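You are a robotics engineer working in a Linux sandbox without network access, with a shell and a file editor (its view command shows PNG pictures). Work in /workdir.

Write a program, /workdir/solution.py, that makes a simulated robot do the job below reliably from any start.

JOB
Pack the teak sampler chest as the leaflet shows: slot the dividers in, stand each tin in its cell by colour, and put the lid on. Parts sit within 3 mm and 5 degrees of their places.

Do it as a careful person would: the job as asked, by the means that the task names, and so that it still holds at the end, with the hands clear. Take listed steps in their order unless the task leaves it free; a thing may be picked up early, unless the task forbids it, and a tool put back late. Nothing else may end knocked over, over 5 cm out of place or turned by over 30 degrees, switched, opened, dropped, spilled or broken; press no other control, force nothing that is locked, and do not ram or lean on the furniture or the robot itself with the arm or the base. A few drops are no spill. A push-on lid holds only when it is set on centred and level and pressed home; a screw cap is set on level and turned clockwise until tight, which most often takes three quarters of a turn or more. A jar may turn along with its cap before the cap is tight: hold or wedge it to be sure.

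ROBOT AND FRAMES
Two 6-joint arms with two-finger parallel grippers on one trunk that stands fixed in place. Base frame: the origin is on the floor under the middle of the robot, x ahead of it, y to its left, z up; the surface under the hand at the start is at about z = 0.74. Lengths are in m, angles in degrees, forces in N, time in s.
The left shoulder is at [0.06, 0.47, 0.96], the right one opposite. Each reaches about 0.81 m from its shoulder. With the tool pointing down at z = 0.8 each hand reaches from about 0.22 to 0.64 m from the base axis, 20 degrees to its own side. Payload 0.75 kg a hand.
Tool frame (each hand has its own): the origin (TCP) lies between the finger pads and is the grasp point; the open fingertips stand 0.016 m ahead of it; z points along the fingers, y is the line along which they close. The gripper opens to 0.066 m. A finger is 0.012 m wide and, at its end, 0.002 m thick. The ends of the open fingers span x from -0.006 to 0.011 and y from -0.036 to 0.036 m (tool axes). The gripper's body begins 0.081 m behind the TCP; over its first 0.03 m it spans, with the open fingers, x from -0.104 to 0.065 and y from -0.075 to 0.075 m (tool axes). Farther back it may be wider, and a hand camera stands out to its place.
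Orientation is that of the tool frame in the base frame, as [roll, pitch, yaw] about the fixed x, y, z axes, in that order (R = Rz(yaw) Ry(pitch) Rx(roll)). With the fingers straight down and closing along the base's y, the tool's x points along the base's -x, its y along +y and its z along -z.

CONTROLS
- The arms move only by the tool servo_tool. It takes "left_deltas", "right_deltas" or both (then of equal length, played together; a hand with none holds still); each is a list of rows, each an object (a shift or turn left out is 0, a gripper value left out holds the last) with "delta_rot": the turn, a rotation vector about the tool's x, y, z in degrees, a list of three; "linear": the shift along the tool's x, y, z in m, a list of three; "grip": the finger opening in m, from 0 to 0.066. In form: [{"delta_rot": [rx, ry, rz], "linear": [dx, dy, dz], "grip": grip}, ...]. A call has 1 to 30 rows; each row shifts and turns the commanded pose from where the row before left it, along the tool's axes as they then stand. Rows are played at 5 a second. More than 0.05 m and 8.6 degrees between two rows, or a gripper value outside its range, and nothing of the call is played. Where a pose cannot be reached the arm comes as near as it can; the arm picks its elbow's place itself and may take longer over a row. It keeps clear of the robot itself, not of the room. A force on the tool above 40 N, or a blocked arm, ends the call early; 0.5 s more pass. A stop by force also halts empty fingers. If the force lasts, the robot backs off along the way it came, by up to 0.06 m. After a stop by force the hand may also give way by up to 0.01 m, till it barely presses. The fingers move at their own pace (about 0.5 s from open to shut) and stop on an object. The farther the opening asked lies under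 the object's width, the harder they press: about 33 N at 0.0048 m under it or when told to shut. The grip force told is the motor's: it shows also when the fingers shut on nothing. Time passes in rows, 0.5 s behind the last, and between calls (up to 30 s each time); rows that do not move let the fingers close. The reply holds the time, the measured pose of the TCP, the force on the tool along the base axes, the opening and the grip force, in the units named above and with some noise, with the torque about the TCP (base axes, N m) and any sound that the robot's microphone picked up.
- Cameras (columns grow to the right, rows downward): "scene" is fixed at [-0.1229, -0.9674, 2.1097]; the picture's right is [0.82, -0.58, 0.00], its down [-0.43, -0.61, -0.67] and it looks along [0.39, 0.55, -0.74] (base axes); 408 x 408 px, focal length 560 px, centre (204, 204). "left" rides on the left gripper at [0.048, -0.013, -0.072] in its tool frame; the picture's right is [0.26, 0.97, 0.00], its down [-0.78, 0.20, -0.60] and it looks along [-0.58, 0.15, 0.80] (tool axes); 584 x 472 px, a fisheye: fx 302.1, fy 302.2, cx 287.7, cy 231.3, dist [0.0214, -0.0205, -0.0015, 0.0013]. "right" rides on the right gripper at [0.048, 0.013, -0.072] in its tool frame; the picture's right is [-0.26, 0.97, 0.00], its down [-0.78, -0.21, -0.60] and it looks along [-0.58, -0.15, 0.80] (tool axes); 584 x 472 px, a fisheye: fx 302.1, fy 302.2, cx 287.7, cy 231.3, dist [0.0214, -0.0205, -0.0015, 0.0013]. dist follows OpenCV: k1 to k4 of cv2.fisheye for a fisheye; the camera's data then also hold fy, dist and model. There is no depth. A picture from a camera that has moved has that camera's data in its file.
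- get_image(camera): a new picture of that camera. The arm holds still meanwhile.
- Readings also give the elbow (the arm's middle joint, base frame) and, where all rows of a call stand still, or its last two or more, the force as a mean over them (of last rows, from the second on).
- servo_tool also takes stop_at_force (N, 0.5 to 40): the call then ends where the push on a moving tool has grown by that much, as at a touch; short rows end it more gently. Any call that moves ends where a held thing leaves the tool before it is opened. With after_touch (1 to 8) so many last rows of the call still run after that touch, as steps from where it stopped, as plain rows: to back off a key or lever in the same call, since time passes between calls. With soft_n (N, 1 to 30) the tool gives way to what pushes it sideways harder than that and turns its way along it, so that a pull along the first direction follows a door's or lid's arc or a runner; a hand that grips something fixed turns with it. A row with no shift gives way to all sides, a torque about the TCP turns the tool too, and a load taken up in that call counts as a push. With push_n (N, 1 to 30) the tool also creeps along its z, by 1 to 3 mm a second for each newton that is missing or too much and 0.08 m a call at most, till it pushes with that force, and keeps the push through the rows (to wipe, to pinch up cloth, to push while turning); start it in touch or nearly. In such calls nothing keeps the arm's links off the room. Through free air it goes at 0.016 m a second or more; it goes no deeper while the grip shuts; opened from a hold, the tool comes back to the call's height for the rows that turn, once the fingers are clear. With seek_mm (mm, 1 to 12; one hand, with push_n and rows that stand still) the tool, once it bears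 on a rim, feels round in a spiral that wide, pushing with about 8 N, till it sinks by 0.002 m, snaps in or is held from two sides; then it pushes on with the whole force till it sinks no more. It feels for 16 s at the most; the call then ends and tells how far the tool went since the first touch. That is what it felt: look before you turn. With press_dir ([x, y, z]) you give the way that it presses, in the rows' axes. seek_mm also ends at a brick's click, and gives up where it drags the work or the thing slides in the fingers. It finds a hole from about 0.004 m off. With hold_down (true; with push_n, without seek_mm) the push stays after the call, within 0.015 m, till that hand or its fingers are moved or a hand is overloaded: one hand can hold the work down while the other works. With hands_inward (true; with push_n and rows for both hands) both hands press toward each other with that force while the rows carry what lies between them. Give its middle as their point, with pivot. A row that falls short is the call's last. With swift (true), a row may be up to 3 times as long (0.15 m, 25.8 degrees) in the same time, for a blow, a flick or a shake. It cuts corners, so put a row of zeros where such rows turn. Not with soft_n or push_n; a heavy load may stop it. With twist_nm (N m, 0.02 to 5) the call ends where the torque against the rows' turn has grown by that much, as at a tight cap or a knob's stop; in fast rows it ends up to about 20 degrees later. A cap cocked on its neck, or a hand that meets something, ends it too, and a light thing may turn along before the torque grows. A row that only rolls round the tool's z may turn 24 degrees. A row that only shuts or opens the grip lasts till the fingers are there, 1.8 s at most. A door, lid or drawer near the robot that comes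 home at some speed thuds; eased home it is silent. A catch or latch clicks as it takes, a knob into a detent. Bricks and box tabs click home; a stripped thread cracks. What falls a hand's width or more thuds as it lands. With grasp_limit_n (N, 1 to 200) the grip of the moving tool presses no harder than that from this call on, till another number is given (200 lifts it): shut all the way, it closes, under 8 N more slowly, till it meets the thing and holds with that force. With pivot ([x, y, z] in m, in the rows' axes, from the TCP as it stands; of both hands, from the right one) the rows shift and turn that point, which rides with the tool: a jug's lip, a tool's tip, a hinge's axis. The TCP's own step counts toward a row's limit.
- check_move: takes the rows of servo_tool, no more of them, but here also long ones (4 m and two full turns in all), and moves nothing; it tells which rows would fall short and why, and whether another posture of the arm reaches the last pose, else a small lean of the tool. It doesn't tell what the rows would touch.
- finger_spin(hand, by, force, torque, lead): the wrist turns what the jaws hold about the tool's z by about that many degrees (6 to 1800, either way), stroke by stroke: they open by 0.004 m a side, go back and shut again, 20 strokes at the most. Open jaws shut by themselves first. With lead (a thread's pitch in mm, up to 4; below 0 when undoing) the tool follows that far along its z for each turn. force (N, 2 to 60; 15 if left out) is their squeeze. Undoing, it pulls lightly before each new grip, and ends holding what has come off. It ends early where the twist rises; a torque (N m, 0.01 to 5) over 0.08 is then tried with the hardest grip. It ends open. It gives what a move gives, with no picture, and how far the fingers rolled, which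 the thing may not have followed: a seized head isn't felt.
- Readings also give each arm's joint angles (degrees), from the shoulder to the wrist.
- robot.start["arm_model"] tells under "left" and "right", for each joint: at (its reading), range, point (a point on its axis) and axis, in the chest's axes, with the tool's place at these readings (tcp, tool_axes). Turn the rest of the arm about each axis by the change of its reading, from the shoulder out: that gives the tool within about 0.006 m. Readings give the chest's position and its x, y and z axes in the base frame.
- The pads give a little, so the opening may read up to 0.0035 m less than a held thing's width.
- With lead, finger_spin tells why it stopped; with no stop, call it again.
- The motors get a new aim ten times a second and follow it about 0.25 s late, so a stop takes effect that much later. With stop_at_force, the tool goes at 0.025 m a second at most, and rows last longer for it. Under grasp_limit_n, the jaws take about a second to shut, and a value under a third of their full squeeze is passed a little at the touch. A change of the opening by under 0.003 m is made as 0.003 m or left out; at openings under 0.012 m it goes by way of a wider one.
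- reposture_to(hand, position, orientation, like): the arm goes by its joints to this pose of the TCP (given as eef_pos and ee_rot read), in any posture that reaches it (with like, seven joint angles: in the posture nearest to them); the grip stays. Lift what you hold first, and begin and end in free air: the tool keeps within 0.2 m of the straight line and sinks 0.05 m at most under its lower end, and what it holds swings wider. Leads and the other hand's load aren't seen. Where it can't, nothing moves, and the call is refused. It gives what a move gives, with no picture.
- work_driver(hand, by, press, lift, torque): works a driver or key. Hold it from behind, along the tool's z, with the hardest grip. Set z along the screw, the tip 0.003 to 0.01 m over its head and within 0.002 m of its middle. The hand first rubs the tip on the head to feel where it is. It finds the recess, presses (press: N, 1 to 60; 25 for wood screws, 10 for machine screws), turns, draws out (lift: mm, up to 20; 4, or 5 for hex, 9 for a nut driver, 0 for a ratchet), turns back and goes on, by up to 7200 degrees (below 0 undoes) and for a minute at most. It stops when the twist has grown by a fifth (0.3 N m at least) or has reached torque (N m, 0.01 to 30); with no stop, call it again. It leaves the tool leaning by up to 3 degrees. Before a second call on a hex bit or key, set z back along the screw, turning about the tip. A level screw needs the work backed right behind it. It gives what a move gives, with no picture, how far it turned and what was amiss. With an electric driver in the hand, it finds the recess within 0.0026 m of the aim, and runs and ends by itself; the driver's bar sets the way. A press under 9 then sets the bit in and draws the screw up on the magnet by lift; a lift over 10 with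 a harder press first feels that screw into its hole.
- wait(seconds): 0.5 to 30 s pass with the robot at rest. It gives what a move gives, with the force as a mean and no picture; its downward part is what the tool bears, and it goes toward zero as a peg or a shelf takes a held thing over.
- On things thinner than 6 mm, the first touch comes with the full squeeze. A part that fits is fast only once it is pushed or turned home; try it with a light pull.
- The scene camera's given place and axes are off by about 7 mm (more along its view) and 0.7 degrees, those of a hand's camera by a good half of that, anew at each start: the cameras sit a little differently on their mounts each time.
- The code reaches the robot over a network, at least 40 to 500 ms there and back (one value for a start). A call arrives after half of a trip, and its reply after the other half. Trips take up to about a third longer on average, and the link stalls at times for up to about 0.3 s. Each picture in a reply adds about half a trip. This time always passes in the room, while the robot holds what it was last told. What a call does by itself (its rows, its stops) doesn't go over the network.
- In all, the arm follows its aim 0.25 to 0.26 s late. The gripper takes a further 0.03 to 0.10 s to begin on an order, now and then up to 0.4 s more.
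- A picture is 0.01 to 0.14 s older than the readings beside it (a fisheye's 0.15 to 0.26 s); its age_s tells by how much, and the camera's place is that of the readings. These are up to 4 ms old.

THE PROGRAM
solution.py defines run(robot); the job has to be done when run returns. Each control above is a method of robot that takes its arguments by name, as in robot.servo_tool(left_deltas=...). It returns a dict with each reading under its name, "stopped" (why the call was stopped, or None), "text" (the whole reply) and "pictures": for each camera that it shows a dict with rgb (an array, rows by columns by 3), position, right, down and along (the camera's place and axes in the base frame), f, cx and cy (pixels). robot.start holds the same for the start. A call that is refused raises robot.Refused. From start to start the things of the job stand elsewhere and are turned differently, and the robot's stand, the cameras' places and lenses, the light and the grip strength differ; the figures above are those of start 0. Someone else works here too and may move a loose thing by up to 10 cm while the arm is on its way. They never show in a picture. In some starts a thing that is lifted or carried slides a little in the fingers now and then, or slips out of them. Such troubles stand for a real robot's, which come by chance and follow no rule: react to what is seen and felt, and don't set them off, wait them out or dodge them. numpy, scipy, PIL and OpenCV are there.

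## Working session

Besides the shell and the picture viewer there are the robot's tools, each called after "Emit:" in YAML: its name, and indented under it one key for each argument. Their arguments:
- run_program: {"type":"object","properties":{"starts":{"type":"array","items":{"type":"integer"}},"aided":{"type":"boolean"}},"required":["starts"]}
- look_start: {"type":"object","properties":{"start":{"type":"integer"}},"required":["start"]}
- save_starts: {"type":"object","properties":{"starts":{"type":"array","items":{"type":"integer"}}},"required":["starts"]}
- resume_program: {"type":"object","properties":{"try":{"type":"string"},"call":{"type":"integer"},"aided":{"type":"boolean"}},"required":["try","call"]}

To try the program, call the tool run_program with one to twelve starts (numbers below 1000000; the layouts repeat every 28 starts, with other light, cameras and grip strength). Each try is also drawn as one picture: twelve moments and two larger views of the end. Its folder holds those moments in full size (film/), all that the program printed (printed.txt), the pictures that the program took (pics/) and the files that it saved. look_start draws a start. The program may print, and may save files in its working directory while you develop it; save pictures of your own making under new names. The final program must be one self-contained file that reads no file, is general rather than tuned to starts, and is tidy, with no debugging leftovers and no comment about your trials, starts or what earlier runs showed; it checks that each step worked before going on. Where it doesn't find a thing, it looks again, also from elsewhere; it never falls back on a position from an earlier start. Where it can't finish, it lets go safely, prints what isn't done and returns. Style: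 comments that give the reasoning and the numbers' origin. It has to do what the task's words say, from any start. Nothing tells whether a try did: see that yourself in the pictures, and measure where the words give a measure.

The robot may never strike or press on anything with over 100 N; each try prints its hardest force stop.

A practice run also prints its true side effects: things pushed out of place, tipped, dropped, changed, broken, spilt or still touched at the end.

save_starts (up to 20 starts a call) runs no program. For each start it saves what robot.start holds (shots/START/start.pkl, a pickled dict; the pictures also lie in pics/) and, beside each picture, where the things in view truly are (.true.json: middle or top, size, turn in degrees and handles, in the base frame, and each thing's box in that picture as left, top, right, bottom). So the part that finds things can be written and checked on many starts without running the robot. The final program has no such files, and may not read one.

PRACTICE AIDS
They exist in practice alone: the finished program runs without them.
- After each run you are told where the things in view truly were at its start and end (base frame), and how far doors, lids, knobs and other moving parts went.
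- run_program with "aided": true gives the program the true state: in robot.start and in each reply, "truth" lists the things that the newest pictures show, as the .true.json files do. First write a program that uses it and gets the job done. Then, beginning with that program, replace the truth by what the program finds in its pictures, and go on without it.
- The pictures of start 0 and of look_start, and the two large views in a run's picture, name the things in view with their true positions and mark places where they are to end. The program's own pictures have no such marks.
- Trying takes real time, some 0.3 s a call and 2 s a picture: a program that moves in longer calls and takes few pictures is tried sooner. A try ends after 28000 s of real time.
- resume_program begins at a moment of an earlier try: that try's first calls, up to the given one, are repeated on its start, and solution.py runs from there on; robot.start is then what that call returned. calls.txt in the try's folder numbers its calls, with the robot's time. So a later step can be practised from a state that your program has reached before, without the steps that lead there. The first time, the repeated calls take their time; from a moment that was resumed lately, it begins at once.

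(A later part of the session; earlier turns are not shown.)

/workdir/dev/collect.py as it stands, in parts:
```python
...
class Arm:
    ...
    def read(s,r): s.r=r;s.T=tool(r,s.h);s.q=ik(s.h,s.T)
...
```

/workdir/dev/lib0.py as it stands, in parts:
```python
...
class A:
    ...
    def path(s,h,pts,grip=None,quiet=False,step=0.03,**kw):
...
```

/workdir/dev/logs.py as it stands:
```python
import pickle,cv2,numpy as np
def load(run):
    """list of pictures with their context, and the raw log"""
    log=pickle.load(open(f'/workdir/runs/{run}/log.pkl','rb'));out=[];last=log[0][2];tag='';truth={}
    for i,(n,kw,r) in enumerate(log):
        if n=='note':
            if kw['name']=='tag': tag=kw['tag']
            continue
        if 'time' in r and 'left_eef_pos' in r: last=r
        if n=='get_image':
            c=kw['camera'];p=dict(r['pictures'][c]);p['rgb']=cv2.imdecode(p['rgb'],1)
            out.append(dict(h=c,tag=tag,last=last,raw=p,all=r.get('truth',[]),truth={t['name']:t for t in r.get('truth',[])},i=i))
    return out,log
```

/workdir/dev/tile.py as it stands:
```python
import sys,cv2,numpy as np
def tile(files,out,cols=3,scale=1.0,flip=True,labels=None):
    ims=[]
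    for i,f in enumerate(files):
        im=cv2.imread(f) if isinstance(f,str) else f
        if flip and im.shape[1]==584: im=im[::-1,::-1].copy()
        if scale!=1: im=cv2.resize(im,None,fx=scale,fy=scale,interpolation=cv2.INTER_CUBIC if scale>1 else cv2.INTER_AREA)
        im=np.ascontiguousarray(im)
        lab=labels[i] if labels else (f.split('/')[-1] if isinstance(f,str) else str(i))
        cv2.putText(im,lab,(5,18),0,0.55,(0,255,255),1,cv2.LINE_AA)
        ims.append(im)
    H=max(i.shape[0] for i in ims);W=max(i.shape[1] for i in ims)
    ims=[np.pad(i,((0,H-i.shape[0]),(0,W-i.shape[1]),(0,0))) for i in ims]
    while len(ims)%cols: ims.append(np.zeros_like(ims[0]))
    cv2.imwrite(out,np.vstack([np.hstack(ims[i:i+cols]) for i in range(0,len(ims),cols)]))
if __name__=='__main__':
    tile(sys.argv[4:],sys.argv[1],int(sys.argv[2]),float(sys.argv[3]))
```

```bash
mkdir -p /workdir/src; cd /workdir; cat > src/10_geometry.py <<'E'
import cv2
import numpy as np
from scipy import ndimage
from scipy.spatial import ConvexHull
from scipy.spatial.transform import Rotation

cv2.setNumThreads(1)
MM, DEG = 1e-3, np.pi / 180
TABLE = 0.74


# ---------------------------------------------------------------------------
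# Poses are 4 x 4 matrices; a small change of a pose is a shift and a rotation
# vector, both in the pose's own axes.
# ---------------------------------------------------------------------------

def pose(place=(0, 0, 0), axes=np.eye(3)):
    T = np.eye(4)
    T[:3, :3], T[:3, 3] = axes, place
    return T


def inv(T):
    return pose(-T[:3, :3].T @ T[:3, 3], T[:3, :3].T)


def apply(T, points):
    return np.asarray(points) @ T[:3, :3].T + T[:3, 3]


def exp6(change):
    return pose(change[:3], cv2.Rodrigues(np.array(change[3:], float))[0])


def log6(T):
    return np.r_[T[:3, 3], Rotation.from_matrix(T[:3, :3]).as_rotvec()]


def rot_y(a):
    return np.array([[np.cos(a), 0, np.sin(a)], [0, 1, 0], [-np.sin(a), 0, np.cos(a)]])


def rot_z(a):
    return np.array([[np.cos(a), -np.sin(a), 0], [np.sin(a), np.cos(a), 0], [0, 0, 1]])


def flat(x, y, z, yaw=0.0):
    return pose((x, y, z), rot_z(yaw))


def yaw_of(T):
    return np.arctan2(T[1, 0], T[0, 0])


def wrap(angle, period=2 * np.pi):
    return (angle + period / 2) % period - period / 2


def ramp(x, zero, one):
    return np.clip((x - zero) / (one - zero), 0, 1)


def carry(T):
    """Turns a small change given in a frame into the same change in T's axes."""
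    R, (x, y, z) = T[:3, :3], T[:3, 3]
    cross = np.array([[0, -z, y], [z, 0, -x], [-y, x, 0]])
    return np.block([[R.T, -R.T @ cross], [np.zeros((3, 3)), R.T]])


# ---------------------------------------------------------------------------
# The arm: three links and a ball wrist, as in robot.start["arm_model"].
# ---------------------------------------------------------------------------

SHOULDER = {"left": np.array([0.06, 0.47, 0.96]), "right": np.array([0.06, -0.47, 0.96])}
UPPER_ARM, FOREARM, HAND = np.array([0.06, 0, 0.3]), 0.3, 0.1997


def joint_frames(side, q):
    """The frame that each joint turns, and last the tool's."""
    waist = pose(SHOULDER[side], rot_z(q[0]))
    shoulder = waist @ pose(axes=rot_y(q[1]))
    elbow = shoulder @ pose(UPPER_ARM, rot_y(q[2]))
    forearm = elbow @ pose((0, 0, FOREARM), rot_z(q[3]))
    wrist = forearm @ pose(axes=rot_y(q[4]))
    return waist, shoulder, elbow, forearm, wrist, wrist @ pose((0, 0, HAND), rot_z(q[5]))


def tool_pose(side, q):
    return joint_frames(side, q)[-1]


def joints_for(side, T):
    """Elbow-up joint angles; the elbow is straight where T lies too far."""
    w = T[:3, 3] - HAND * T[:3, 2] - SHOULDER[side]
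    upper, kink = np.linalg.norm(UPPER_ARM), np.arctan2(UPPER_ARM[0], UPPER_ARM[2])
    bend = np.arccos(np.clip((w @ w - upper ** 2 - FOREARM ** 2) / (2 * upper * FOREARM), -1, 1))
    waist = np.arctan2(w[1], w[0])
    shoulder = (np.arctan2(np.hypot(w[0], w[1]), w[2]) - kink
                - np.arctan2(FOREARM * np.sin(bend), upper + FOREARM * np.cos(bend)))
    M = (rot_z(waist) @ rot_y(shoulder + bend + kink)).T @ T[:3, :3]
    return np.array([waist, shoulder, bend + kink, np.arctan2(M[1, 2], M[0, 2]),
                     np.arccos(np.clip(M[2, 2], -1, 1)), np.arctan2(M[2, 1], -M[2, 0])])


def pointing(yaw, lean=0.0):
    """Tool axes with the fingers down, the camera looking toward yaw, leant that way."""
    return rot_z(yaw) @ rot_y(-lean) @ np.diag([-1.0, 1, -1])
E
cat > src/20_shapes.py <<'E'


# ---------------------------------------------------------------------------
# Shapes: unions of convex solids, each of one stuff, in mm about the middle
# of the thing's foot.
# ---------------------------------------------------------------------------

(NOTHING, ROBOT, TEAK, GROOVE, BIRCH, BRASS,
 YELLOW, BLACK, RED, BLUE, WHITE, GREEN) = range(12)
STEP = 1.0 * MM


class Shape:
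    def __init__(self, *solids):
        planes, points, along, faces, owner = [], [], [], [], []
        for number, (_, corners) in enumerate(solids):
            corners = np.array(corners) * MM
            hull = ConvexHull(corners)
            own, face = np.unique(hull.equations.round(7), axis=0, return_inverse=True)
            face = face.ravel()
            planes.append(own)
            for i, k in np.argwhere(face[:, None] < face[hull.neighbors]):
                a, b = corners[np.delete(hull.simplices[i], k)]
                count = int(np.ceil(np.linalg.norm(b - a) / STEP))
                points.append(a + np.outer((np.arange(count) + 0.5) / count, b - a))
                along += [(b - a) / count] * count
                faces += [own[[face[i], face[hull.neighbors[i, k]]], :3]] * count
                owner += [number] * count
        self.stuff = np.array([stuff for stuff, _ in solids])
        self.corners = np.vstack([corners for _, corners in solids]) * MM
        self.planes = np.vstack(planes).astype("f4")
        self.solid = np.repeat(np.arange(len(solids)), [len(p) for p in planes])
        self.first = np.searchsorted(self.solid, np.arange(len(solids)))
        self.points, self.along = np.vstack(points), np.array(along)
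        self.faces, self.owner = np.array(faces), np.array(owner)
        self.sharp = (self.faces[:, 0] * self.faces[:, 1]).sum(1) < 0.5
        self.middle = (self.corners.min(0) + self.corners.max(0)) / 2
        self.radius = np.linalg.norm(self.corners - self.middle, axis=1).max()

    def cast(self, eye, rays):
        """Depth (inf for a miss), solid and upward part of the face that each ray meets."""
        slope = self.planes[:, :3] @ rays.T.astype("f4")
        slope[slope == 0] = 1e-9
        t = -(self.planes @ np.r_[eye, 1].astype("f4"))[:, None] / slope
        entering = np.where(slope < 0, t, -np.inf)
        enter = np.maximum.reduceat(entering, self.first)
        leave = np.minimum.reduceat(np.where(slope > 0, t, np.inf), self.first)
        enter[(enter > leave) | (enter < 0)] = np.inf
        solid = enter.argmin(0)
        plane = np.where(self.solid[:, None] == solid, entering, -np.inf).argmax(0)
        return enter.min(0), solid, self.planes[plane, 2]


def box(stuff, xs, ys, zs):
    return stuff, [(x, y, z) for x in xs for y in ys for z in zs]


def turned(stuff, *rings, sides=28):
    """A round solid from (radius, height) rings."""
    angles = np.arange(sides) * 2 * np.pi / sides
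    grow = 2 / (1 + np.cos(np.pi / sides))
    return stuff, [(grow * r * np.cos(a), grow * r * np.sin(a), z) for r, z in rings for a in angles]


def both(v):
    return -v, v


def chest_shape(sh=40, lx=85.8, ly=58.6, ix=79.3, iy=52.2, fl=12, gw=2.65, gx=27, gd=4, L=91, W=64, H=48):
    solids = [box(TEAK, both(L), both(W), (0, fl))]
    for s in (-1, 1):
        solids += [box(TEAK, (s * (lx - 1), s * L), both(W), (0, sh)),
                   box(TEAK, both(L), (s * (ly - 1), s * W), (0, sh)),
                   box(TEAK, (s * ix, s * lx), both(ly), (1, H)),
                   box(TEAK, both(lx), (s * iy, s * ly), (1, H)),
                   box(GROOVE, (s * (ix - .05), s * (ix + gd)), both(gw), (fl, H + .05))]
        solids += [box(GROOVE, (x - gw, x + gw), (s * (iy - .05), s * (iy + gd)), (fl, H + .05))
                   for x in both(gx)]
    return Shape(*solids)


def long_shape(L=82, t=2, H=32, nw=2.5, nx=27, nd=16):
    return Shape(box(BIRCH, both(L), both(t), (0, nd)), box(BIRCH, both(nx - nw), both(t), (0, H)),
                 *[box(BIRCH, (s * (nx + nw), s * L), both(t), (0, H)) for s in (-1, 1)])


def short_shape(L=55, t=2, H=32, nw=2.5, nd=16):
    return Shape(box(BIRCH, both(L), both(t), (nd, H)),
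                 *[box(BIRCH, (s * nw, s * L), both(t), (0, H)) for s in (-1, 1)])


def lid_shape(L=91, W=64, H=42, r0=9, r1=11, r2=9, z1=55, z2=60, z3=62):
    return Shape(box(TEAK, both(L), both(W), (0, H)),
                 turned(BRASS, (r0, H - 1), (r0, z1), sides=16), turned(BRASS, (r1, z1), (r1, z2), (r2, z3), sides=16))


def tin_shape(stuff, r0=22, r1=22.5, z1=46, H=58):
    return Shape(turned(stuff, (r0, 0), (r0, z1)), turned(stuff, (r1, z1), (r1, H)))


def finger_shape(side, xn=6, xf=-6, tip=16, th=2, bx=19, by=21.5, bi=5.6, bz=-42, fx=-14, fy=1.8, fz=-60, ux=30, uy=20, uz=-58):
    wedge = [(xn, 0, tip), (xf, 0, tip), (xn, th, tip), (xf, th, tip), (bx, by, bz), (bx - 1.5, bi, bz), (fx, fy, fz), (fx, by, fz)]
    root = [(x, y, z) for y in (fy, uy) for x, z in ((bx, bz - 1), (ux - 3, bz - 6), (ux, uz), (24, -66), (26, -85), (fx, -85), (fx, fz))]
    return Shape(*[(ROBOT, np.array(part) * (1, side, 1)) for part in (wedge, root)])
E
cat > src/30_vision.py <<'E'


# ---------------------------------------------------------------------------
# Pictures
# ---------------------------------------------------------------------------

def colour_of(rgb):
    """Red over green and green over blue, as logarithms, and the brightness."""
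    r, g, b = np.moveaxis(rgb + 3, -1, 0)
    return np.log(r / g), np.log(g / b), (r + g + b) / 3


def likeness(stuff, rgb):
    """How much (0 to 1) colours look like a stuff, once the table is balanced to grey."""
    a, b, light = colour_of(rgb)
    if stuff in (TEAK, GROOVE):
        return ramp(a, .05, .13) * ramp(a, .7, .55) * ramp(b, -.15, -.08) * ramp(b - a, .35, .2)
    if stuff == BIRCH:
        return ramp(b, .03, .1) * ramp(a, 0, .04) * ramp(a - b, .1, 0) * ramp(b, .6, .45) * ramp(light, 25, 45)
    if stuff in (BRASS, YELLOW):
        return ramp(b, .35, .6) * ramp(a, -.1, 0) * ramp(b - a, .2, .4)
    if stuff == RED:
        return ramp(a, .45, .7) * ramp(b, .1, -.05)
    if stuff == GREEN:
        return ramp(a, -.35, -.55) * ramp(b, -.2, -.05)
    if stuff == BLUE:
        return ramp(b, -.5, -.7) * ramp(a, -.2, -.35)
    grey = ramp(abs(a + .12), .25, .15) * ramp(abs(b + .25), .35, .2)
    if stuff == WHITE:
        return grey * ramp(b, -.12, -.18) * ramp(light, 60, 90)
    return grey * ramp(light, 95, 65)


class View:
    """A picture with its lens. Points are given in the camera's axes."""

    def __init__(self, camera, picture, table_colour):
        self.camera = camera
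        self.focal = np.array([picture["f"], picture.get("fy", picture["f"])])
        self.centre = np.array([picture["cx"], picture["cy"]])
        self.dist = picture.get("dist")
        u, _, v = np.linalg.svd(np.stack([picture[k] for k in ("right", "down", "along")], 1))
        self.told = pose(picture["position"], u @ v)
        a, b = table_colour
        gains = np.exp([-a, 0, b]).astype("f4")
        self.rgb = (picture["rgb"].astype("f4") + 3) * gains - 3
        self.size = np.array(self.rgb.shape[1::-1])

    def project(self, points):
        xy, z = points[..., :2], points[..., 2:]
        if self.dist is None:
            return self.centre + self.focal * xy / z
        r = np.linalg.norm(xy, axis=-1, keepdims=True) + 1e-12
        angle = np.arctan2(r, z)
        return self.centre + self.focal * xy / r * angle * self.bulge(np.minimum(angle, 1.4))

    def bulge(self, angle):
        return np.polyval([*self.dist[::-1], 1], angle ** 2)

    def rays(self, pixels):
        xy = (pixels - self.centre) / self.focal
        r = np.linalg.norm(xy, axis=-1, keepdims=True) + 1e-12
        angle = np.arctan(r) if self.dist is None else r
        for _ in range(0 if self.dist is None else 5):
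            angle = r / self.bulge(angle)
        return np.concatenate([xy / r * np.sin(angle), np.cos(angle)], -1)

    def shows(self, pixels, margin=4):
        """Within the picture and the fisheye's bright circle (318 px)."""
        inside = ((pixels > margin) & (pixels < self.size - 1 - margin)).all(-1)
        return inside & (np.linalg.norm(pixels - self.centre, axis=-1) < 318 - margin)

    def sample(self, pixels):
        pixels = pixels.astype("f4")
        return cv2.remap(self.rgb, pixels[..., 0], pixels[..., 1], cv2.INTER_CUBIC,
                         borderMode=cv2.BORDER_REPLICATE).clip(0)


def cast(scene, rays):
    """Depth, thing, solid, stuff and upwardness of what rays meet in [(shape, pose), ...]."""
    depth = np.full(len(rays), np.inf)
    thing, solid, stuff = np.full((3, len(rays)), [[-1], [-1], [NOTHING]])
    upward = np.zeros(len(rays))
    for number, (shape, T) in enumerate(scene):
        middle = apply(T, shape.middle)
        near = np.flatnonzero(middle @ middle - np.maximum(rays @ middle, 0) ** 2 < shape.radius ** 2)
        if len(near):
            t, which, up = shape.cast(inv(T)[:3, 3], rays[near] @ T[:3, :3])
            won = t < depth[near]
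            at = near[won]
            depth[at], thing[at], solid[at], upward[at] = t[won], number, which[won], up[won]
            stuff[at] = shape.stuff[which[won]]
    return depth, thing, solid, stuff, upward


class Outline:
    """The edges of a thing that a view should show, as points some pixels apart.

    Rays cast on both sides of each point tell whether it is hidden and which
    stuffs meet there; each normal points from the edge's own stuff outward.
    """

    def __init__(self, view, shape, T, others, spacing=4.0):
        self.view = view
        facing = np.einsum("nkj,nj->nk", shape.faces, inv(T)[:3, 3] - shape.points) > 0
        index = np.flatnonzero((facing[:, 0] != facing[:, 1]) | (facing.all(1) & shape.sharp))
        points = apply(T, shape.points[index])
        pixels = view.project(points)
        along = view.project(points + shape.along[index] @ T[:3, :3].T * 0.1) - pixels
        length = 10 * np.linalg.norm(along, axis=1) + 1e-9
        keep = view.shows(pixels) & (np.diff(np.cumsum(length) // spacing, prepend=0) > 0)
        index, points, pixels = index[keep], points[keep], pixels[keep]
        normals = along[keep, ::-1] * (10, -10) / length[keep, None]

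        sides = pixels + np.multiply.outer([-2, -0.05, 0.05, 2], normals)
        met = cast([(shape, T), *others], view.rays(sides.reshape(-1, 2)))
        met = [m.reshape(4, -1) for m in met]
        depth, thing, solid = met[:3]
        own = (thing == 0) & (solid == shape.owner[index])
        turn = (own[2] & ~own[1]) | (own[2] & own[1] & (met[4][2] > met[4][1]))
        depth, thing, solid, stuff, upward, own = [np.where(turn, m[::-1], m) for m in (*met, own)]
        normals[turn] *= -1

        distance = np.linalg.norm(points, axis=1)
        open_to_view = own[1] & (depth[1:3].min(0) > distance - 1.5 * MM)
        meets_other = stuff[1] != stuff[2]
        overhangs = depth[2] > distance + 4 * MM
        crease = own[2] & (upward[1] - upward[2] > 0.5)
        clean = (stuff[0] == stuff[1]) & (stuff[3] == stuff[2])
        if shape.stuff[0] == ROBOT:
            keep = open_to_view & clean & meets_other
        else:
            clean |= (stuff[1] == GROOVE) & (stuff[2] == TEAK)
            keep = open_to_view & clean & (stuff[2] != ROBOT) & (meets_other | overhangs | crease)
        self.index = index[keep]
        self.points, self.pixels, self.normals = shape.points[self.index], pixels[keep], normals[keep]
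        self.inner, self.outer = stuff[1, keep], stuff[2, keep]
        # Tops are lighter than sides, grooves and fingers darker than all around them.
        self.lighter = np.select([(self.inner == GROOVE) | (self.inner == ROBOT), crease[keep]], [-1, 1], 0)
        nudged = [view.project(apply(T @ exp6(1e-5 * e), self.points)) for e in np.eye(6)]
        self.jacobian = np.einsum("knj,nj->nk", nudged - self.pixels, self.normals) / 1e-5

    def candidates(self, reach, most=4):
        """Offsets along the normals (px) where the picture has such an edge, and their merit."""
        offsets = np.arange(-np.ceil(reach) - 2.5, np.ceil(reach) + 2.6, 0.5)
        line = self.pixels[:, None] + offsets[:, None] * self.normals[:, None]
        tangent = (self.normals[:, ::-1] * (1, -1))[:, None]
        colours = sum(self.view.sample(line + k * tangent) for k in (-1.3, 0, 1.3)) / 3
        slope = ndimage.gaussian_filter1d(colours, 1.2, axis=1, order=1)
        colours = ndimage.uniform_filter1d(colours, 3, axis=1)
        inner, outer, light = colours[:, :-10], colours[:, 10:], colours[:, 5:-5].mean(2)
        inner, outer = colours[:, 1:-9], colours[:, 9:-1]
        steep = np.linalg.norm(slope, axis=2)
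        before, here, after = steep[:, 4:-6], steep[:, 5:-5], steep[:, 6:-4]
        merit = ramp(here / (light + 20), 0.015, 0.06) * (here > before) * (here >= after)
        merit *= slope[:, 5:-5].sum(2) * self.lighter[:, None] <= 0
        merit *= self.view.shows(line[:, 5:-5])
        for own, other in set(zip(self.inner, self.outer)):
            rows = (self.inner == own) & (self.outer == other)
            inside, outside = likeness(own, inner[rows]), likeness(own, outer[rows])
            if own == GROOVE:
                merit[rows] *= outside
            elif own == other:
                merit[rows] *= 0.6 * np.minimum(inside, outside)
            else:
                merit[rows] *= inside * (1 - 0.8 * outside) * (1 - 0.7 * likeness(ROBOT, outer[rows]))
        best = np.argsort(-merit, axis=1)[:, :most]
        before, here, after, merit = [np.take_along_axis(m, best, 1) for m in (before, here, after, merit)]
        fine = 0.25 * (after - before) / np.maximum(2 * here - before - after, 1e-6)
        return offsets[5:-5][best] + fine.clip(-0.5, 0.5), merit


def settle(jacobian, offsets, merit, changes, widths):
    """Draws each of many guesses onto the edges near it, ever more narrowly.

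    Changes are in units of the prior's spread. Neighbouring points err alike,
    so each counts as if it were good to 1 px, not to the 0.3 px it scatters by.
    """
    pairs = (jacobian[:, :, None] * jacobian[:, None, :]).reshape(-1, 36)
    for width in widths:
        miss = offsets - (changes @ jacobian.T)[..., None]
        pull = merit * np.exp(-0.5 * np.minimum((miss / width) ** 2, 60))
        total = pull.sum(2)
        aim = (pull * offsets).sum(2) / (total + 1e-12)
        weight = total / (total + 0.15) / max(1.0, width) ** 2
        stiffness = (weight @ pairs).reshape(-1, 6, 6)
        changes = np.linalg.solve(stiffness + np.eye(6), ((weight * aim) @ jacobian)[..., None])[..., 0]
    miss = offsets - (changes @ jacobian.T)[..., None]
    support = (merit * np.exp(-0.5 * np.minimum((miss / max(widths[-1], 0.8)) ** 2, 60))).max(2)
    return changes, stiffness, support


def fit(view, shape, T, spread, others):
    """Fits a thing's pose in the camera's axes to the picture.

    spread is the covariance of T. Returns the change of T, its covariance and
    the share of the outline that was found, or None if too little is in view.
    """
    root = np.linalg.cholesky(spread + 1e-12 * np.eye(6))
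    change, chance = np.zeros(6), np.random.default_rng(0)
    for stage in range(3):
        moved = T @ exp6(root @ change)
        outline = Outline(view, shape, moved, others, spacing=(5, 4, 3)[stage])
        if len(outline.points) < 12:
            return None
        jacobian = outline.jacobian @ root
        wide = np.percentile(np.linalg.norm(jacobian, axis=1), 80)
        reach = np.clip(3 * wide, 4, 60) if stage == 0 else np.clip(wide, 3, 6) if stage == 1 else 2.5
        offsets, merit = outline.candidates(reach, 6 if reach > 10 else 3)
        offsets = offsets + (jacobian @ change)[:, None]
        if stage == 0:
            guesses = chance.normal(size=(int(np.clip(8 * wide ** 1.5, 12, 400)), 6)) * 1.2
            guesses[0] = 0
            widths = [w for w in (8, 5, 3.5, 2.5) if w < wide] + [2, 1.5]
            guesses, _, support = settle(jacobian, offsets, merit, guesses, widths)
            guesses = guesses[np.argsort((guesses ** 2).sum(1) - 2 * support.sum(1))[:30]]
            widths = [1.5, 1.2, 1, 1, 0.8]
        else:
            guesses, widths = change[None], [1.2, 1, 0.8, 0.7, 0.6, 0.6]
        guesses, stiffness, support = settle(jacobian, offsets, merit, guesses, widths)
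        best = np.argmax(2 * support.sum(1) - (guesses ** 2).sum(1))
        change = guesses[best]
    left = root @ np.linalg.inv(stiffness[best] + np.eye(6)) @ root.T
    fit.last = outline, offsets - (jacobian @ change)[:, None], merit, support[best]
    return root @ change, left, support[best].mean()
E
cat > dev/lib.py <<'E'
import sys,os,glob,time,pickle
os.environ.setdefault('OPENBLAS_NUM_THREADS','1')
sys.path.insert(0,'/workdir/dev')
for _f in sorted(glob.glob('/workdir/src/*.py')): exec(compile(open(_f).read(),_f,'exec'))
from logs import load
from tile import tile
from scipy.optimize import least_squares
np.set_printoptions(suppress=True,linewidth=200,precision=2)
def show(v):
    if np.ndim(v)==2: v=log6(v)
    return f"{(v[:3]*1000).round(1)} {np.degrees(v[3:]).round(2)}"
def read_tool(r,h): return pose(r[h+'_eef_pos'],Rotation.from_euler('xyz',r[h+'_ee_rot'],degrees=True).as_matrix())
def table_mode(rgbs):
    H=0
    for rgb in rgbs:
        a,b,l=colour_of(cv2.GaussianBlur(rgb.astype('f4'),(0,0),1.0));m=(l>80)&(a+b>.15)
        H=H+np.histogram2d(a[m],b[m],bins=40,range=[[-.1,.3],[.05,.45]])[0]
    i,j=np.unravel_index(cv2.GaussianBlur(H,(0,0),1.5).argmax(),H.shape);return -.095+i*.01,.055+j*.01
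def views(run):
    P,log=load(run);W={h:table_mode([p['raw']['rgb'] for p in P if p['h']==h][:3]) for h in {p['h'] for p in P}}
    for p in P: p['W']=W[p['h']]
    return P
def V(p): return View(p['h'],p['raw'],p['W'])
def true_pose(t): return flat(t['centre'][0],t['centre'][1],t['centre'][2]-t['size'][2]/2,t['yaw']*DEG)
def draw(view,items,sc=2,crop=None):
    """items: (pixels, colours)"""
    im=cv2.resize((255*(view.rgb[...,::-1].clip(0,255)*np.array([.85,1,1.1])/255.).clip(0,1)**.75).astype('u1'),None,fx=sc,fy=sc,interpolation=cv2.INTER_CUBIC)
    for px,cols in items:
        for u,c in zip(px,np.broadcast_to(cols,(len(px),3))):
            x,y=np.round((u+.5)*sc-.5).astype(int);cv2.rectangle(im,(x,y),(x+(sc>1),y+(sc>1)),tuple(int(k) for k in c),-1)
    if crop is not None:
        (cx,cy),w,h=crop;im=np.pad(im,((h,h),(w,w),(0,0)));x=int(np.clip(cx,0,583)*sc)+w//2;y=int(np.clip(cy,0,471)*sc)+h//2;im=im[y:y+h,x:x+w]
    return np.ascontiguousarray(im[::-1,::-1] if view.camera!='scene' else im)
def last_item():
    o,miss,merit,sup=fit.last;return o.pixels,np.where(sup[:,None]>.2,[[0,255,0]],[[0,0,255]])
E
cat > dev/fing2.py <<'E'
from lib import *
import inspect
G={k:v.default for k,v in inspect.signature(finger_shape).parameters.items() if k!='side'}
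def gripper(w,**g):
    out=[]
    for side in (1,-1):
        s=finger_shape(side,**g);out.append((s,pose((0,side*w/2,0))))
    return out
ims=[]
for s in (0,6):
    P=views(f'007_start{s}')
    for i in (3,6,9):
        p=P[i];v=V(p);M=inv(v.told)@read_tool(p['last'],p['h']);w=p['last'][p['h']+'_grip_width'];sc=gripper(w);it=[]
        for k in (0,1):
            t=time.time();r=fit(v,sc[k][0],M@sc[k][1],np.diag([3*MM]*3+[.4*DEG]*3)**2,[(sc[1-k][0],M@sc[1-k][1])]);print(s,i,k,show(r[0]),round(r[2],2),round(time.time()-t,2));it.append(last_item())
        ims.append(draw(v,it,1))
tile(ims,'out/t.png',3,1.1,flip=False)
E
python3 dev/fing2.py
```

```text
0 3 0 [ 0.7  0.2 -0.6] [ 0.53 -0.21 -0.35] 0.49 0.03
0 3 1 [-0.9 -0.1  2.9] [ 0.8  -0.76  0.37] 0.56 0.03
0 6 0 [0.7 0.8 0.4] [-0.72  0.16 -0.28] 0.53 0.04
0 6 1 [-2.4 -0.3  5.2] [-2.76 -0.22  0.45] 0.48 0.03
0 9 0 [ 1.1 -0.7  5.1] [-0.3  -0.41 -0.39] 0.48 0.03
0 9 1 [ 2.  -0.4  2.3] [-0.24  0.09 -0.01] 0.43 0.03
6 3 0 [ 0.3  4.4 -2.5] [ 0.05 -0.08 -0.05] 0.44 0.03
6 3 1 [-1.5  3.3  1. ] [ 0.34 -0.49  0.37] 0.66 0.03
6 6 0 [ 0.1  4.4 -1.4] [-1.16  0.32 -0.21] 0.55 0.04
6 6 1 [-1.9  1.3 -1.8] [-1.16 -0.67  0.4 ] 0.39 0.03
6 9 0 [2.3 3.  5.7] [-1.23 -0.52 -0.3 ] 0.5 0.03
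6 9 1 [3.8 3.  0.4] [-0.72  0.29  0.13] 0.45 0.03
```

View /workdir/out/t.png

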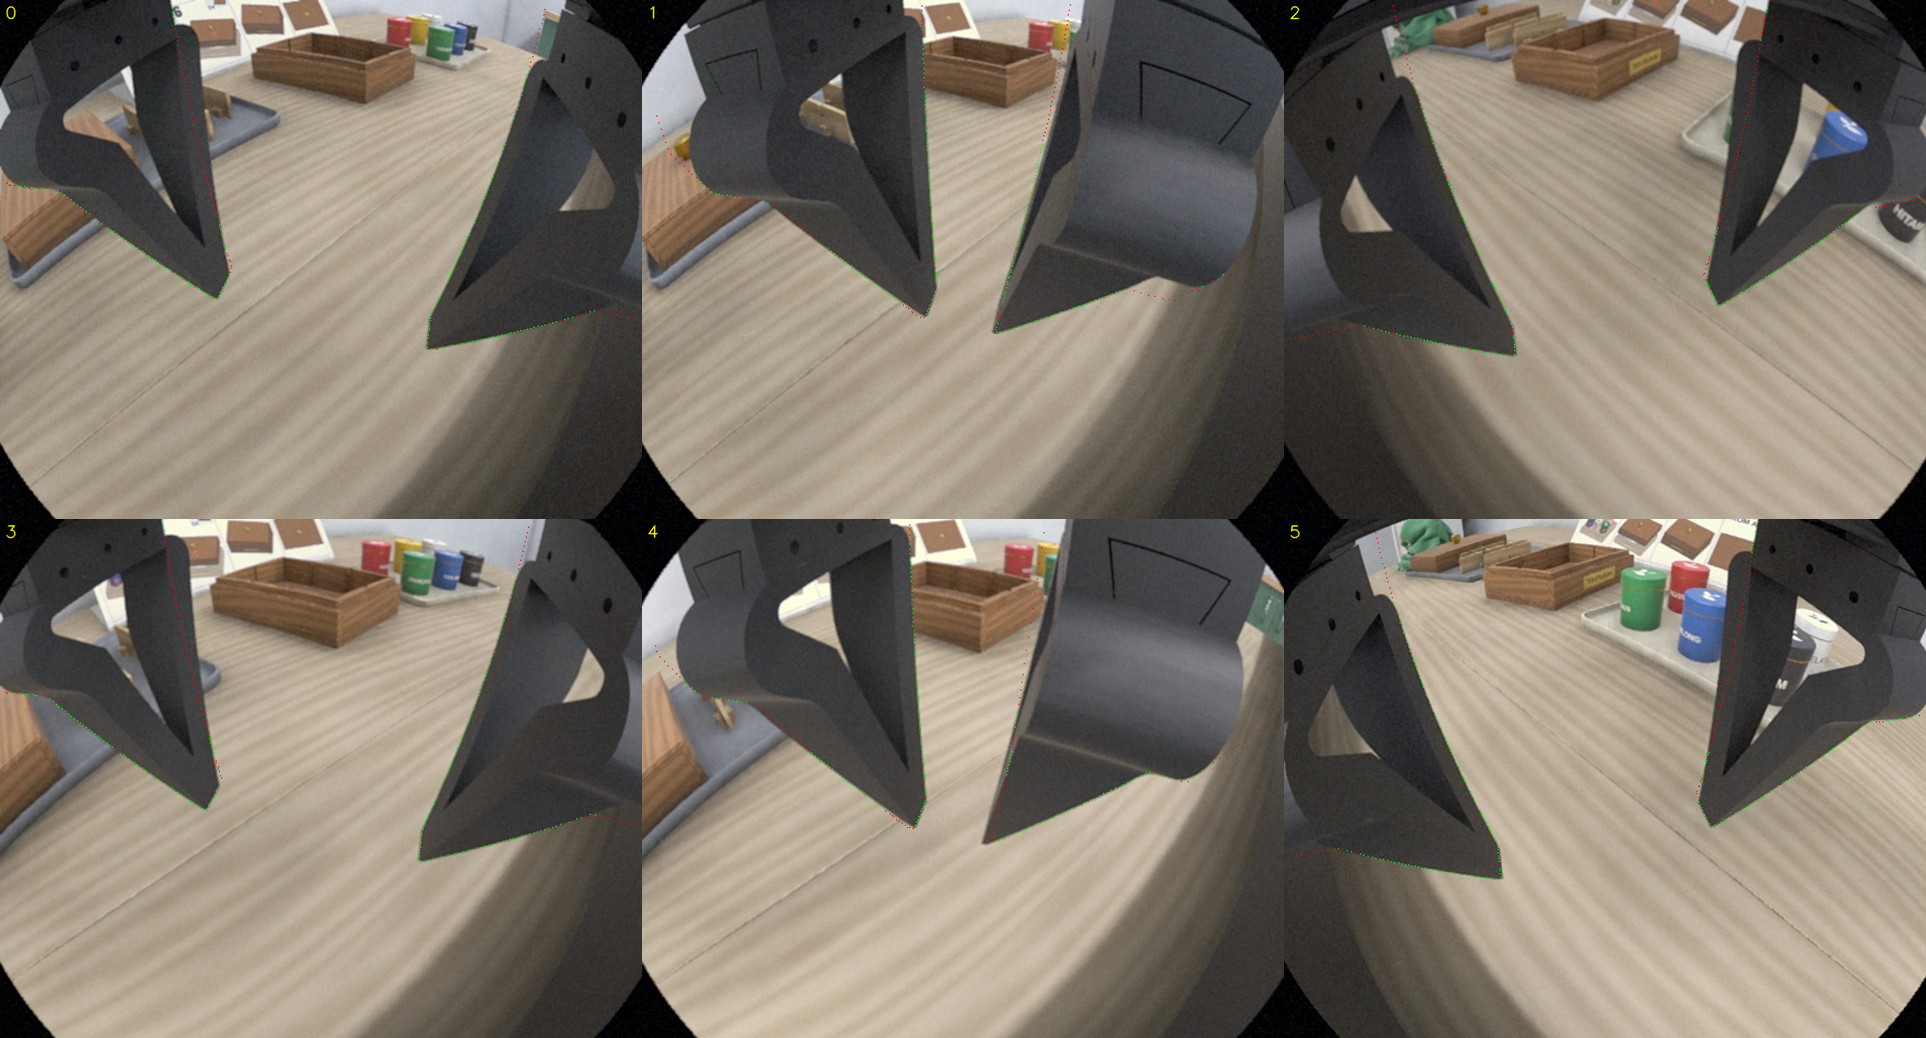

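```bash
cd /workdir; cat >> dev/lib.py <<'E'
import inspect
from scipy.spatial import cKDTree
def defaults(f): return {k:v.default for k,v in inspect.signature(f).parameters.items() if v.default is not inspect._empty}
def point_shift(a,b):
    """how each edge point of shape a moves (across its edge) in shape b"""
    ua=a.along/np.linalg.norm(a.along,axis=1,keepdims=True);ub=b.along/np.linalg.norm(b.along,axis=1,keepdims=True)
    key=lambda s,u:np.c_[s.points,(u[:,:,None]*u[:,None]).reshape(-1,9)*.02,s.owner*1.,s.faces.sum(1)*.005]
    j=cKDTree(key(b,ub)).query(key(a,ua))[1];d=b.points[j]-a.points
    return d-ub[j]*(d*ub[j]).sum(1,keepdims=True)
def dim_rows(view,T,o,shifts,reach,scale):
    off,mer=o.candidates(reach,3);k=(mer*np.exp(-.5*(off/reach*1.5)**2)).argmax(1);r=np.arange(len(k));off,mer=off[r,k],mer[r,k]
    w=np.sqrt(ramp(mer,.05,.4)/(1+(off/scale)**2))
    J=np.stack([((view.project(apply(T,o.points+s[o.index]))-o.pixels)*o.normals).sum(1) for s in shifts],1) if len(shifts) else np.zeros((len(w),0))
    return off,w,J
E
cat > dev/fing2.py <<'E'
from lib import *
def fshape(w,**g):
    xn,xf,tip,th,bx,by,bz,fx,fy,fz,ux,uy,uz,vx,vz,nx,nz,tx=[g[k] for k in 'xn xf tip th bx by bz fx fy fz ux uy uz vx vz nx nz tx'.split()]
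    wedge=[(xn,0,tip),(xf,0,tip),(xn,th,tip),(xf,th,tip),(bx,by,bz),(bx,g['bi'],bz),(fx,fy,fz),(fx+6,by,fz+10)]
    root=[(x,y,z) for y in (g['ri'],uy) for x,z in ((bx,bz),(vx,vz),(ux,uz),(nx,nz),(nx,-85),(tx,-85),(tx,fz))]
    return Shape(*[(ROBOT,(np.array(p)+(0,w*500,0))*(1,s,1)) for s in (1,-1) for p in (wedge,root)])
G=dict(xn=6,xf=-6,tip=16,th=2,bx=18,by=20.5,bi=4,bz=-42,fx=-14,fy=1,fz=-60,ux=27,uy=19,uz=-58,vx=25,vz=-49,nx=23,nz=-65,tx=-9,ri=2.5)
keys=[k for k in G if k not in('tip','fz','bi','th')]
cams=[]
for s in (0,2,6,9,13,20):
    P=views(f'007_start{s}')
    for h,ii in (('left',(3,4,5,6,7)),('right',(9,10,11,12,13))):
        vs=[(V(P[i]),P[i]['last'][h+'_grip_width']) for i in ii];M0=inv(vs[0][0].told)@read_tool(P[ii[0]]['last'],h)
        r=fit(vs[0][0],fshape(vs[0][1],**G),M0,np.diag([3*MM]*3+[.3*DEG]*3)**2,[]);cams.append([vs,M0,M0@exp6(r[0])])
G0=dict(G)
for it,(reach,scale) in enumerate([(10,3),(8,2),(6,1.5),(5,1),(4,.7),(3,.5),(3,.5),(3,.5),(2.5,.4)]):
    S={};n=len(keys);A=[];b=[];res=[]
    for c,(vs,M0,M) in enumerate(cams):
        for v,w in vs:
            kw=round(w,4)
            if kw not in S:
                s0=fshape(kw,**G);S[kw]=s0,[point_shift(s0,fshape(kw,**dict(G,**{k:G[k]+.05}))) for k in keys]
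            o=Outline(v,S[kw][0],M,[]);off,wt,J=dim_rows(v,M,o,S[kw][1],reach,scale)
            row=np.zeros((len(off),n+6*len(cams)));row[:,:n]=J/.05;row[:,n+6*c:n+6*c+6]=o.jacobian;A.append(row*wt[:,None]);b.append(off*wt);res.append(off[wt>.1])
        sd=np.array([2.5*MM]*3+[.3*DEG]*3)/3;C=carry(inv(M0));row=np.zeros((6,n+6*len(cams)));row[:,n+6*c:n+6*c+6]=C/sd[:,None];A.append(row);b.append(-log6(M@inv(M0))/sd)
    A.append(np.eye(n,n+6*len(cams))*1.);b.append(np.array([G0[k]-G[k] for k in keys]))
    x=np.linalg.lstsq(np.vstack(A),np.concatenate(b),rcond=None)[0]
    for k,d in zip(keys,x):G[k]=round(G[k]+d,2)
    for c in range(len(cams)):cams[c][2]=cams[c][2]@exp6(x[n+6*c:n+6*c+6])
    print(np.median(abs(np.concatenate(res))).round(3),len(np.concatenate(res)))
print({k:float(v) for k,v in G.items()})
ims=[]
for c,(vs,M0,M) in enumerate(cams):
    r=fit(vs[0][0],fshape(vs[0][1],**G),M0,np.diag([3*MM]*3+[.3*DEG]*3)**2,[])
    print(show(M0@inv(M)),'| single',show(inv(M)@M0@exp6(r[0])),round(r[2],2))
    if c in (0,5):
        for v,w in vs[::2]:
            fit(v,fshape(w,**G),M,np.eye(6)*1e-12,[]);ims.append(draw(v,[last_item()],1))
pickle.dump([c[2] for c in cams],open('out/mounts.pkl','wb'))
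tile(ims,'out/t.png',3,1.1,flip=False)
E
time python3 dev/fing2.py
```

```text
1.488 11936
0.824 12981
0.415 13500
0.251 13726
0.183 13560
0.166 13566
0.159 13636
0.158 13793
0.157 13880
{'xn': 8.64, 'xf': -1.2, 'tip': 16.0, 'th': 2.0, 'bx': 19.03, 'by': 24.37, 'bi': 4.0, 'bz': -36.06, 'fx': -28.46, 'fy': 7.52, 'fz': -60.0, 'ux': 28.73, 'uy': 23.64, 'uz': -51.46, 'vx': 27.88, 'vz': -47.02, 'nx': 18.56, 'nz': -65.0, 'tx': -16.48, 'ri': 6.86}
[-0.1 -1.3 -2. ] [0.27 0.11 0.31] | single [ 0.1 -0.  -0.1] [ 0.02  0.05 -0.  ] 0.7
[ 0.8  1.3 -4.2] [0.07 0.01 0.06] | single [ 0.  0. -0.] [0.05 0.1  0.01] 0.62
[-1.1 -0.3  2.5] [-0.22 -0.09 -0.13] | single [ 0.1  0.  -0.1] [0.06 0.13 0.04] 0.69
[-3.3 -1.3 -7.1] [0.12 0.01 0.1 ] | single [-0.   0.   0.2] [0.01 0.04 0.04] 0.69
[-3.6 -4.5 -0.1] [-0.07 -0.    0.26] | single [ 0.1 -0.  -0.1] [0.07 0.1  0.04] 0.72
[-1.5  2.4 -1.5] [-0.03 -0.33  0.16] | single [ 0.1  0.  -0.1] [-0.07  0.02 -0.07] 0.66
[-3.  -0.7  9. ] [-0.36  0.07  0.38] | single [ 0.1 -0.  -0.1] [0.15 0.18 0.07] 0.69
[0.7 6.1 6.7] [-0.06  0.22  0.  ] | single [ 0.  0. -0.] [0.01 0.07 0.04] 0.69
[1.5 4.5 3.9] [-0.04  0.07  0.11] | single [-0.   0.   0.2] [0.09 0.02 0.03] 0.7
[  0.1  -2.4 -10.4] [-0.03  0.1   0.29] | single [-0.1 -0.   0.3] [0.07 0.16 0.05] 0.61
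[-3.4 -2.9 -6.6] [-0.13  0.21  0.15] | single [0.1 0.  0. ] [0.11 0.14 0.16] 0.69
[-4.2 -2.8 -4.4] [ 0.17 -0.05  0.36] | single [ 0. -0.  0.] [ 0.01  0.07 -0.02] 0.76
real	0m18.485s
user	0m17.972s
sys	0m0.487s
```

View /workdir/out/t.png

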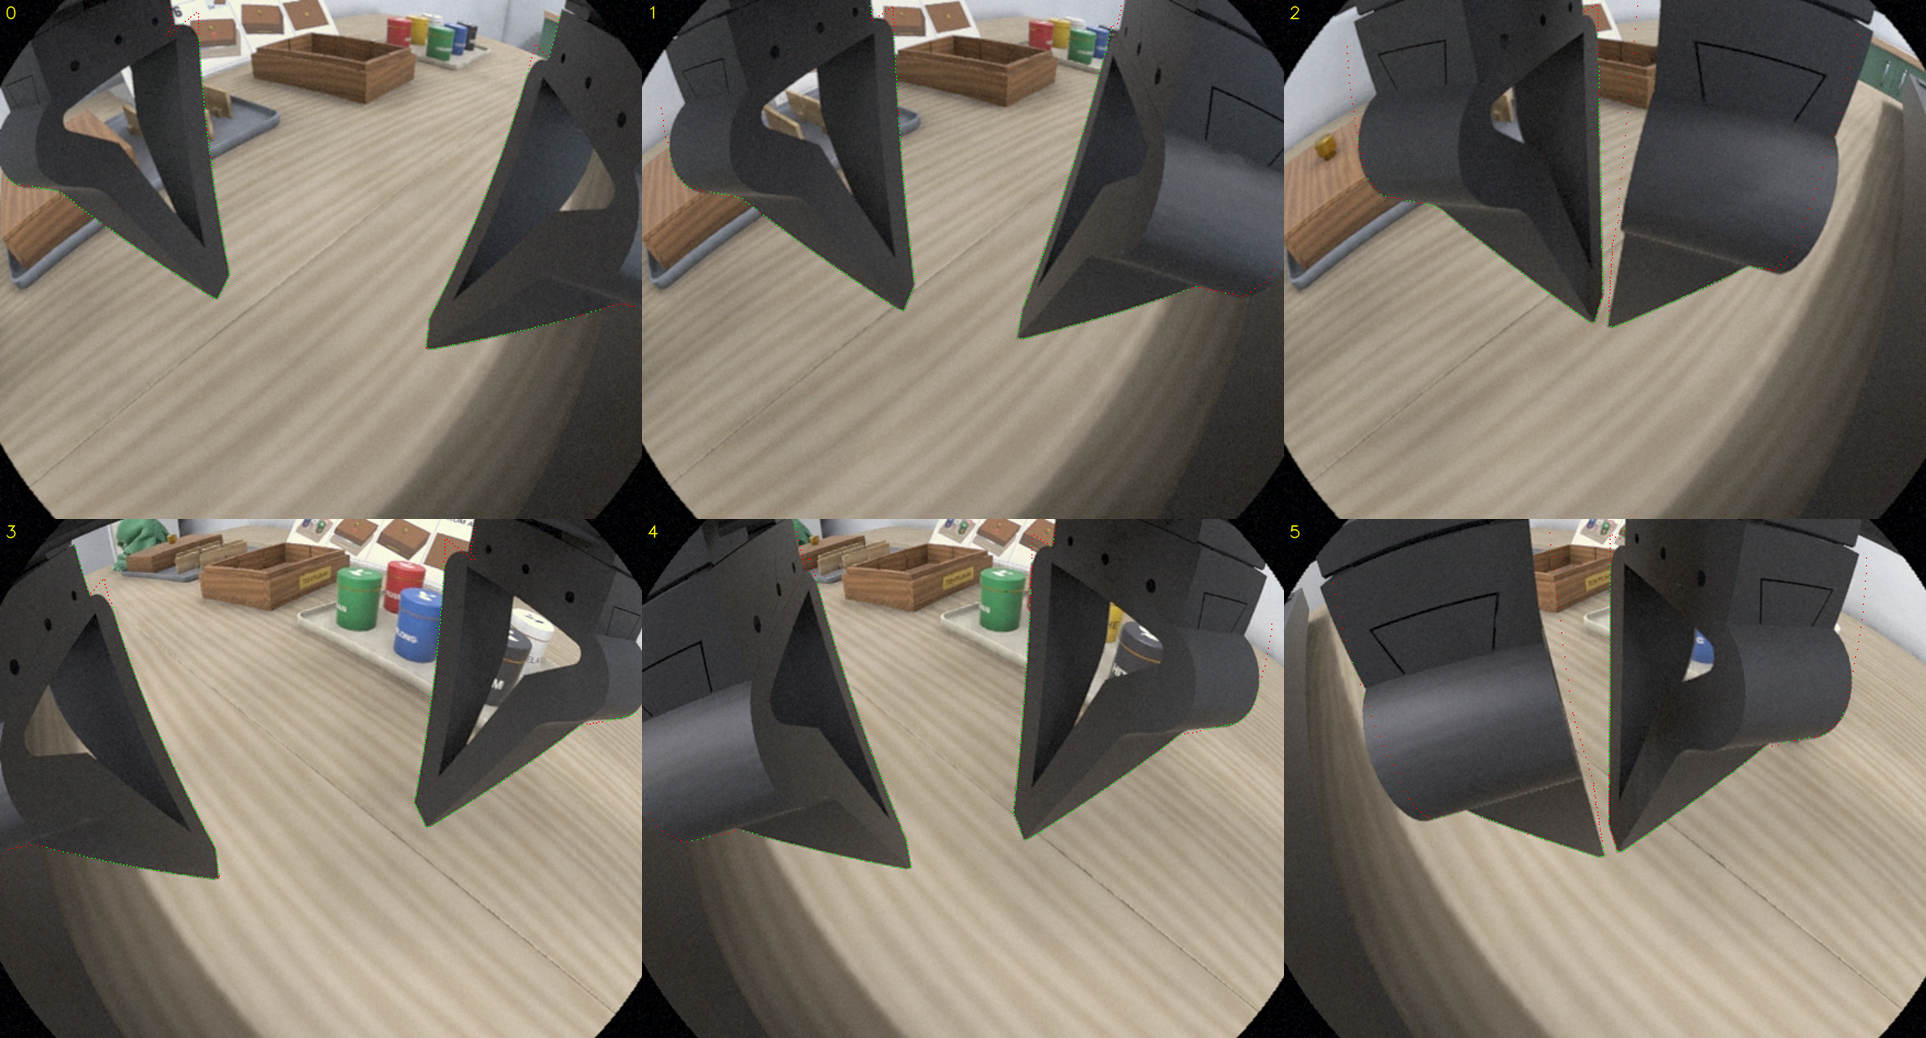

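```bash
cd /workdir; python3 - <<'E'
import re
s=open('src/20_shapes.py').read()
i=s.index('def finger_shape')
s=s[:i]+'''@lru_cache(8)
def gripper_shape(opening):
    """Two fingers, each a wedge on a root, and the body; measured from their outlines."""
    wedge = [(8.64, 0, 16), (-1.2, 0, 16), (8.64, 2, 16), (-1.2, 2, 16), (19.03, 24.37, -36.06),
             (19.03, 4, -36.06), (-27.03, 7.12, -56), (-22, 24.37, -50)]
    root = [(x, y, z) for y in (6.9, 24.4) for x, z in
            ((19, -36), (27.9, -46), (29, -52), (19, -65), (19, -85), (-16.5, -85), (-16.5, -56))]
    return Shape(*[(ROBOT, (np.array(part) + (0, opening / MM / 2, 0)) * (1, side, 1))
                   for side in (1, -1) for part in (wedge, root)],
                 box(ROBOT, (-104, 19), both(75), (-111, -81)))
'''
open('src/20_shapes.py','w').write(s)
s=open('src/10_geometry.py').read()
open('src/10_geometry.py','w').write('from functools import lru_cache\n\n'+s)
E
cat >> dev/lib.py <<'E'
def joint_jac(h,q):
    T=tool_pose(h,q);return np.stack([log6(inv(T)@tool_pose(h,q+1e-5*e))/1e-5 for e in np.eye(6)],1)
def mounts(P):
    """tool in camera, per hand"""
    M={}
    for h in ('left','right'):
        p=next(p for p in P if p['h']==h and p['tag']=='fingers');v=V(p);M0=inv(v.told)@read_tool(p['last'],h)
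        S=np.diag([2.5*MM,2.5*MM,6*MM]+[.25*DEG]*3)**2;C=carry(M0)
        r=fit(v,gripper_shape(round(p['last'][h+'_grip_width'],4)),M0,C@S@C.T,[]);M[h]=M0@exp6(r[0]);M[h+'0']=M0
    return M
E
cat > dev/chest1.py <<'E'
from lib import *
S=chest_shape();ims=[];D=[]
for s in (0,2,6,9,13,20):
    P=views(f'007_start{s}');M=mounts(P);row=[]
    for i,p in enumerate(P):
        if p['tag'] not in('chest','chest_far','far','fingers') or p['h']=='scene' or (p['tag']=='fingers' and i not in(3,9)) or 'teak chest' not in p['truth']: continue
        h=p['h'];v=V(p);Tt=read_tool(p['last'],h);q=joints_for(h,Tt);C=true_pose(p['truth']['teak chest'])
        T=M[h]@inv(Tt)@C;J=carry(inv(Tt)@C)@joint_jac(h,q);cov=J@np.diag(np.array([1,1,1.5,3,3,4])*DEG)**2@J.T+np.diag([2*MM]*3+[.5*DEG]*3)**2
        t=time.time();r=fit(v,S,T,cov,[(gripper_shape(round(p['last'][h+'_grip_width'],4)),M[h])]);t=time.time()-t
        if r is None: row.append(f'{i}:none');continue
        row.append(f'{i}:{r[2]:.2f}');D.append(dict(s=s,i=i,h=h,q=q,C=C,T=T@exp6(r[0]),cov=r[1],quality=r[2],M=M[h],tag=p['tag']))
        if s==int(sys.argv[1]): ims.append(draw(v,[last_item()],1,(fit.last[0].pixels.mean(0),390,300)))
    print(s,' '.join(row),round(t,2))
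pickle.dump(D,open('out/chest1.pkl','wb'))
tile(ims[:25],'out/t.png',5,1,flip=False)
E
time python3 dev/chest1.py 2
```

```text
0 1:0.61 2:none 3:0.49 9:0.47 15:0.56 16:0.51 21:0.54 22:0.60 23:0.63 24:0.60 25:0.56 26:0.61 27:0.50 28:0.59 29:0.47 30:0.51 31:0.55 32:0.60 33:0.58 34:0.62 35:0.56 36:0.49 37:0.49 38:0.61 39:0.46 40:0.48 0.11
2 1:none 2:none 3:0.53 9:0.47 15:0.52 16:0.47 21:0.55 22:0.60 23:0.66 24:0.63 25:0.58 26:0.63 27:0.53 28:0.63 29:0.51 30:0.50 31:0.61 32:0.62 33:0.66 34:0.62 35:0.57 36:0.56 37:0.53 38:0.62 39:0.51 40:0.56 0.11
6 1:0.63 2:0.64 3:0.50 9:0.48 15:0.54 16:0.62 21:0.54 22:0.60 23:0.60 24:0.60 25:0.55 26:0.59 27:0.47 28:0.59 29:0.46 30:0.44 31:0.54 32:0.64 33:0.60 34:0.67 35:0.59 36:0.59 37:0.58 38:0.62 39:0.50 40:0.53 0.1
9 1:0.63 2:none 3:0.38 9:0.51 15:0.62 16:0.65 21:0.52 22:0.56 23:0.62 24:0.58 25:0.56 26:0.60 27:0.47 28:0.61 29:0.44 30:0.47 31:0.54 32:0.65 33:0.65 34:0.66 35:0.64 36:0.57 37:0.49 38:0.65 39:0.50 40:0.55 0.11
13 1:0.53 2:none 3:0.52 9:0.46 15:0.57 16:0.62 21:0.54 22:0.65 23:0.64 24:0.63 25:0.59 26:0.66 27:0.56 28:0.62 29:0.52 30:0.52 31:0.55 32:0.58 33:0.59 34:0.60 35:0.54 36:0.51 37:0.46 38:0.56 39:0.46 40:0.47 0.1
20 1:0.62 2:0.58 3:0.52 9:0.54 15:0.57 16:0.68 21:0.51 22:0.59 23:0.63 24:0.62 25:0.55 26:0.59 27:0.49 28:0.59 29:0.45 30:0.50 31:0.57 32:0.63 33:0.67 34:0.63 35:0.61 36:0.60 37:0.57 38:0.60 39:0.50 40:0.54 0.12
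real	0m24.033s
user	0m23.707s
sys	0m0.296s
```

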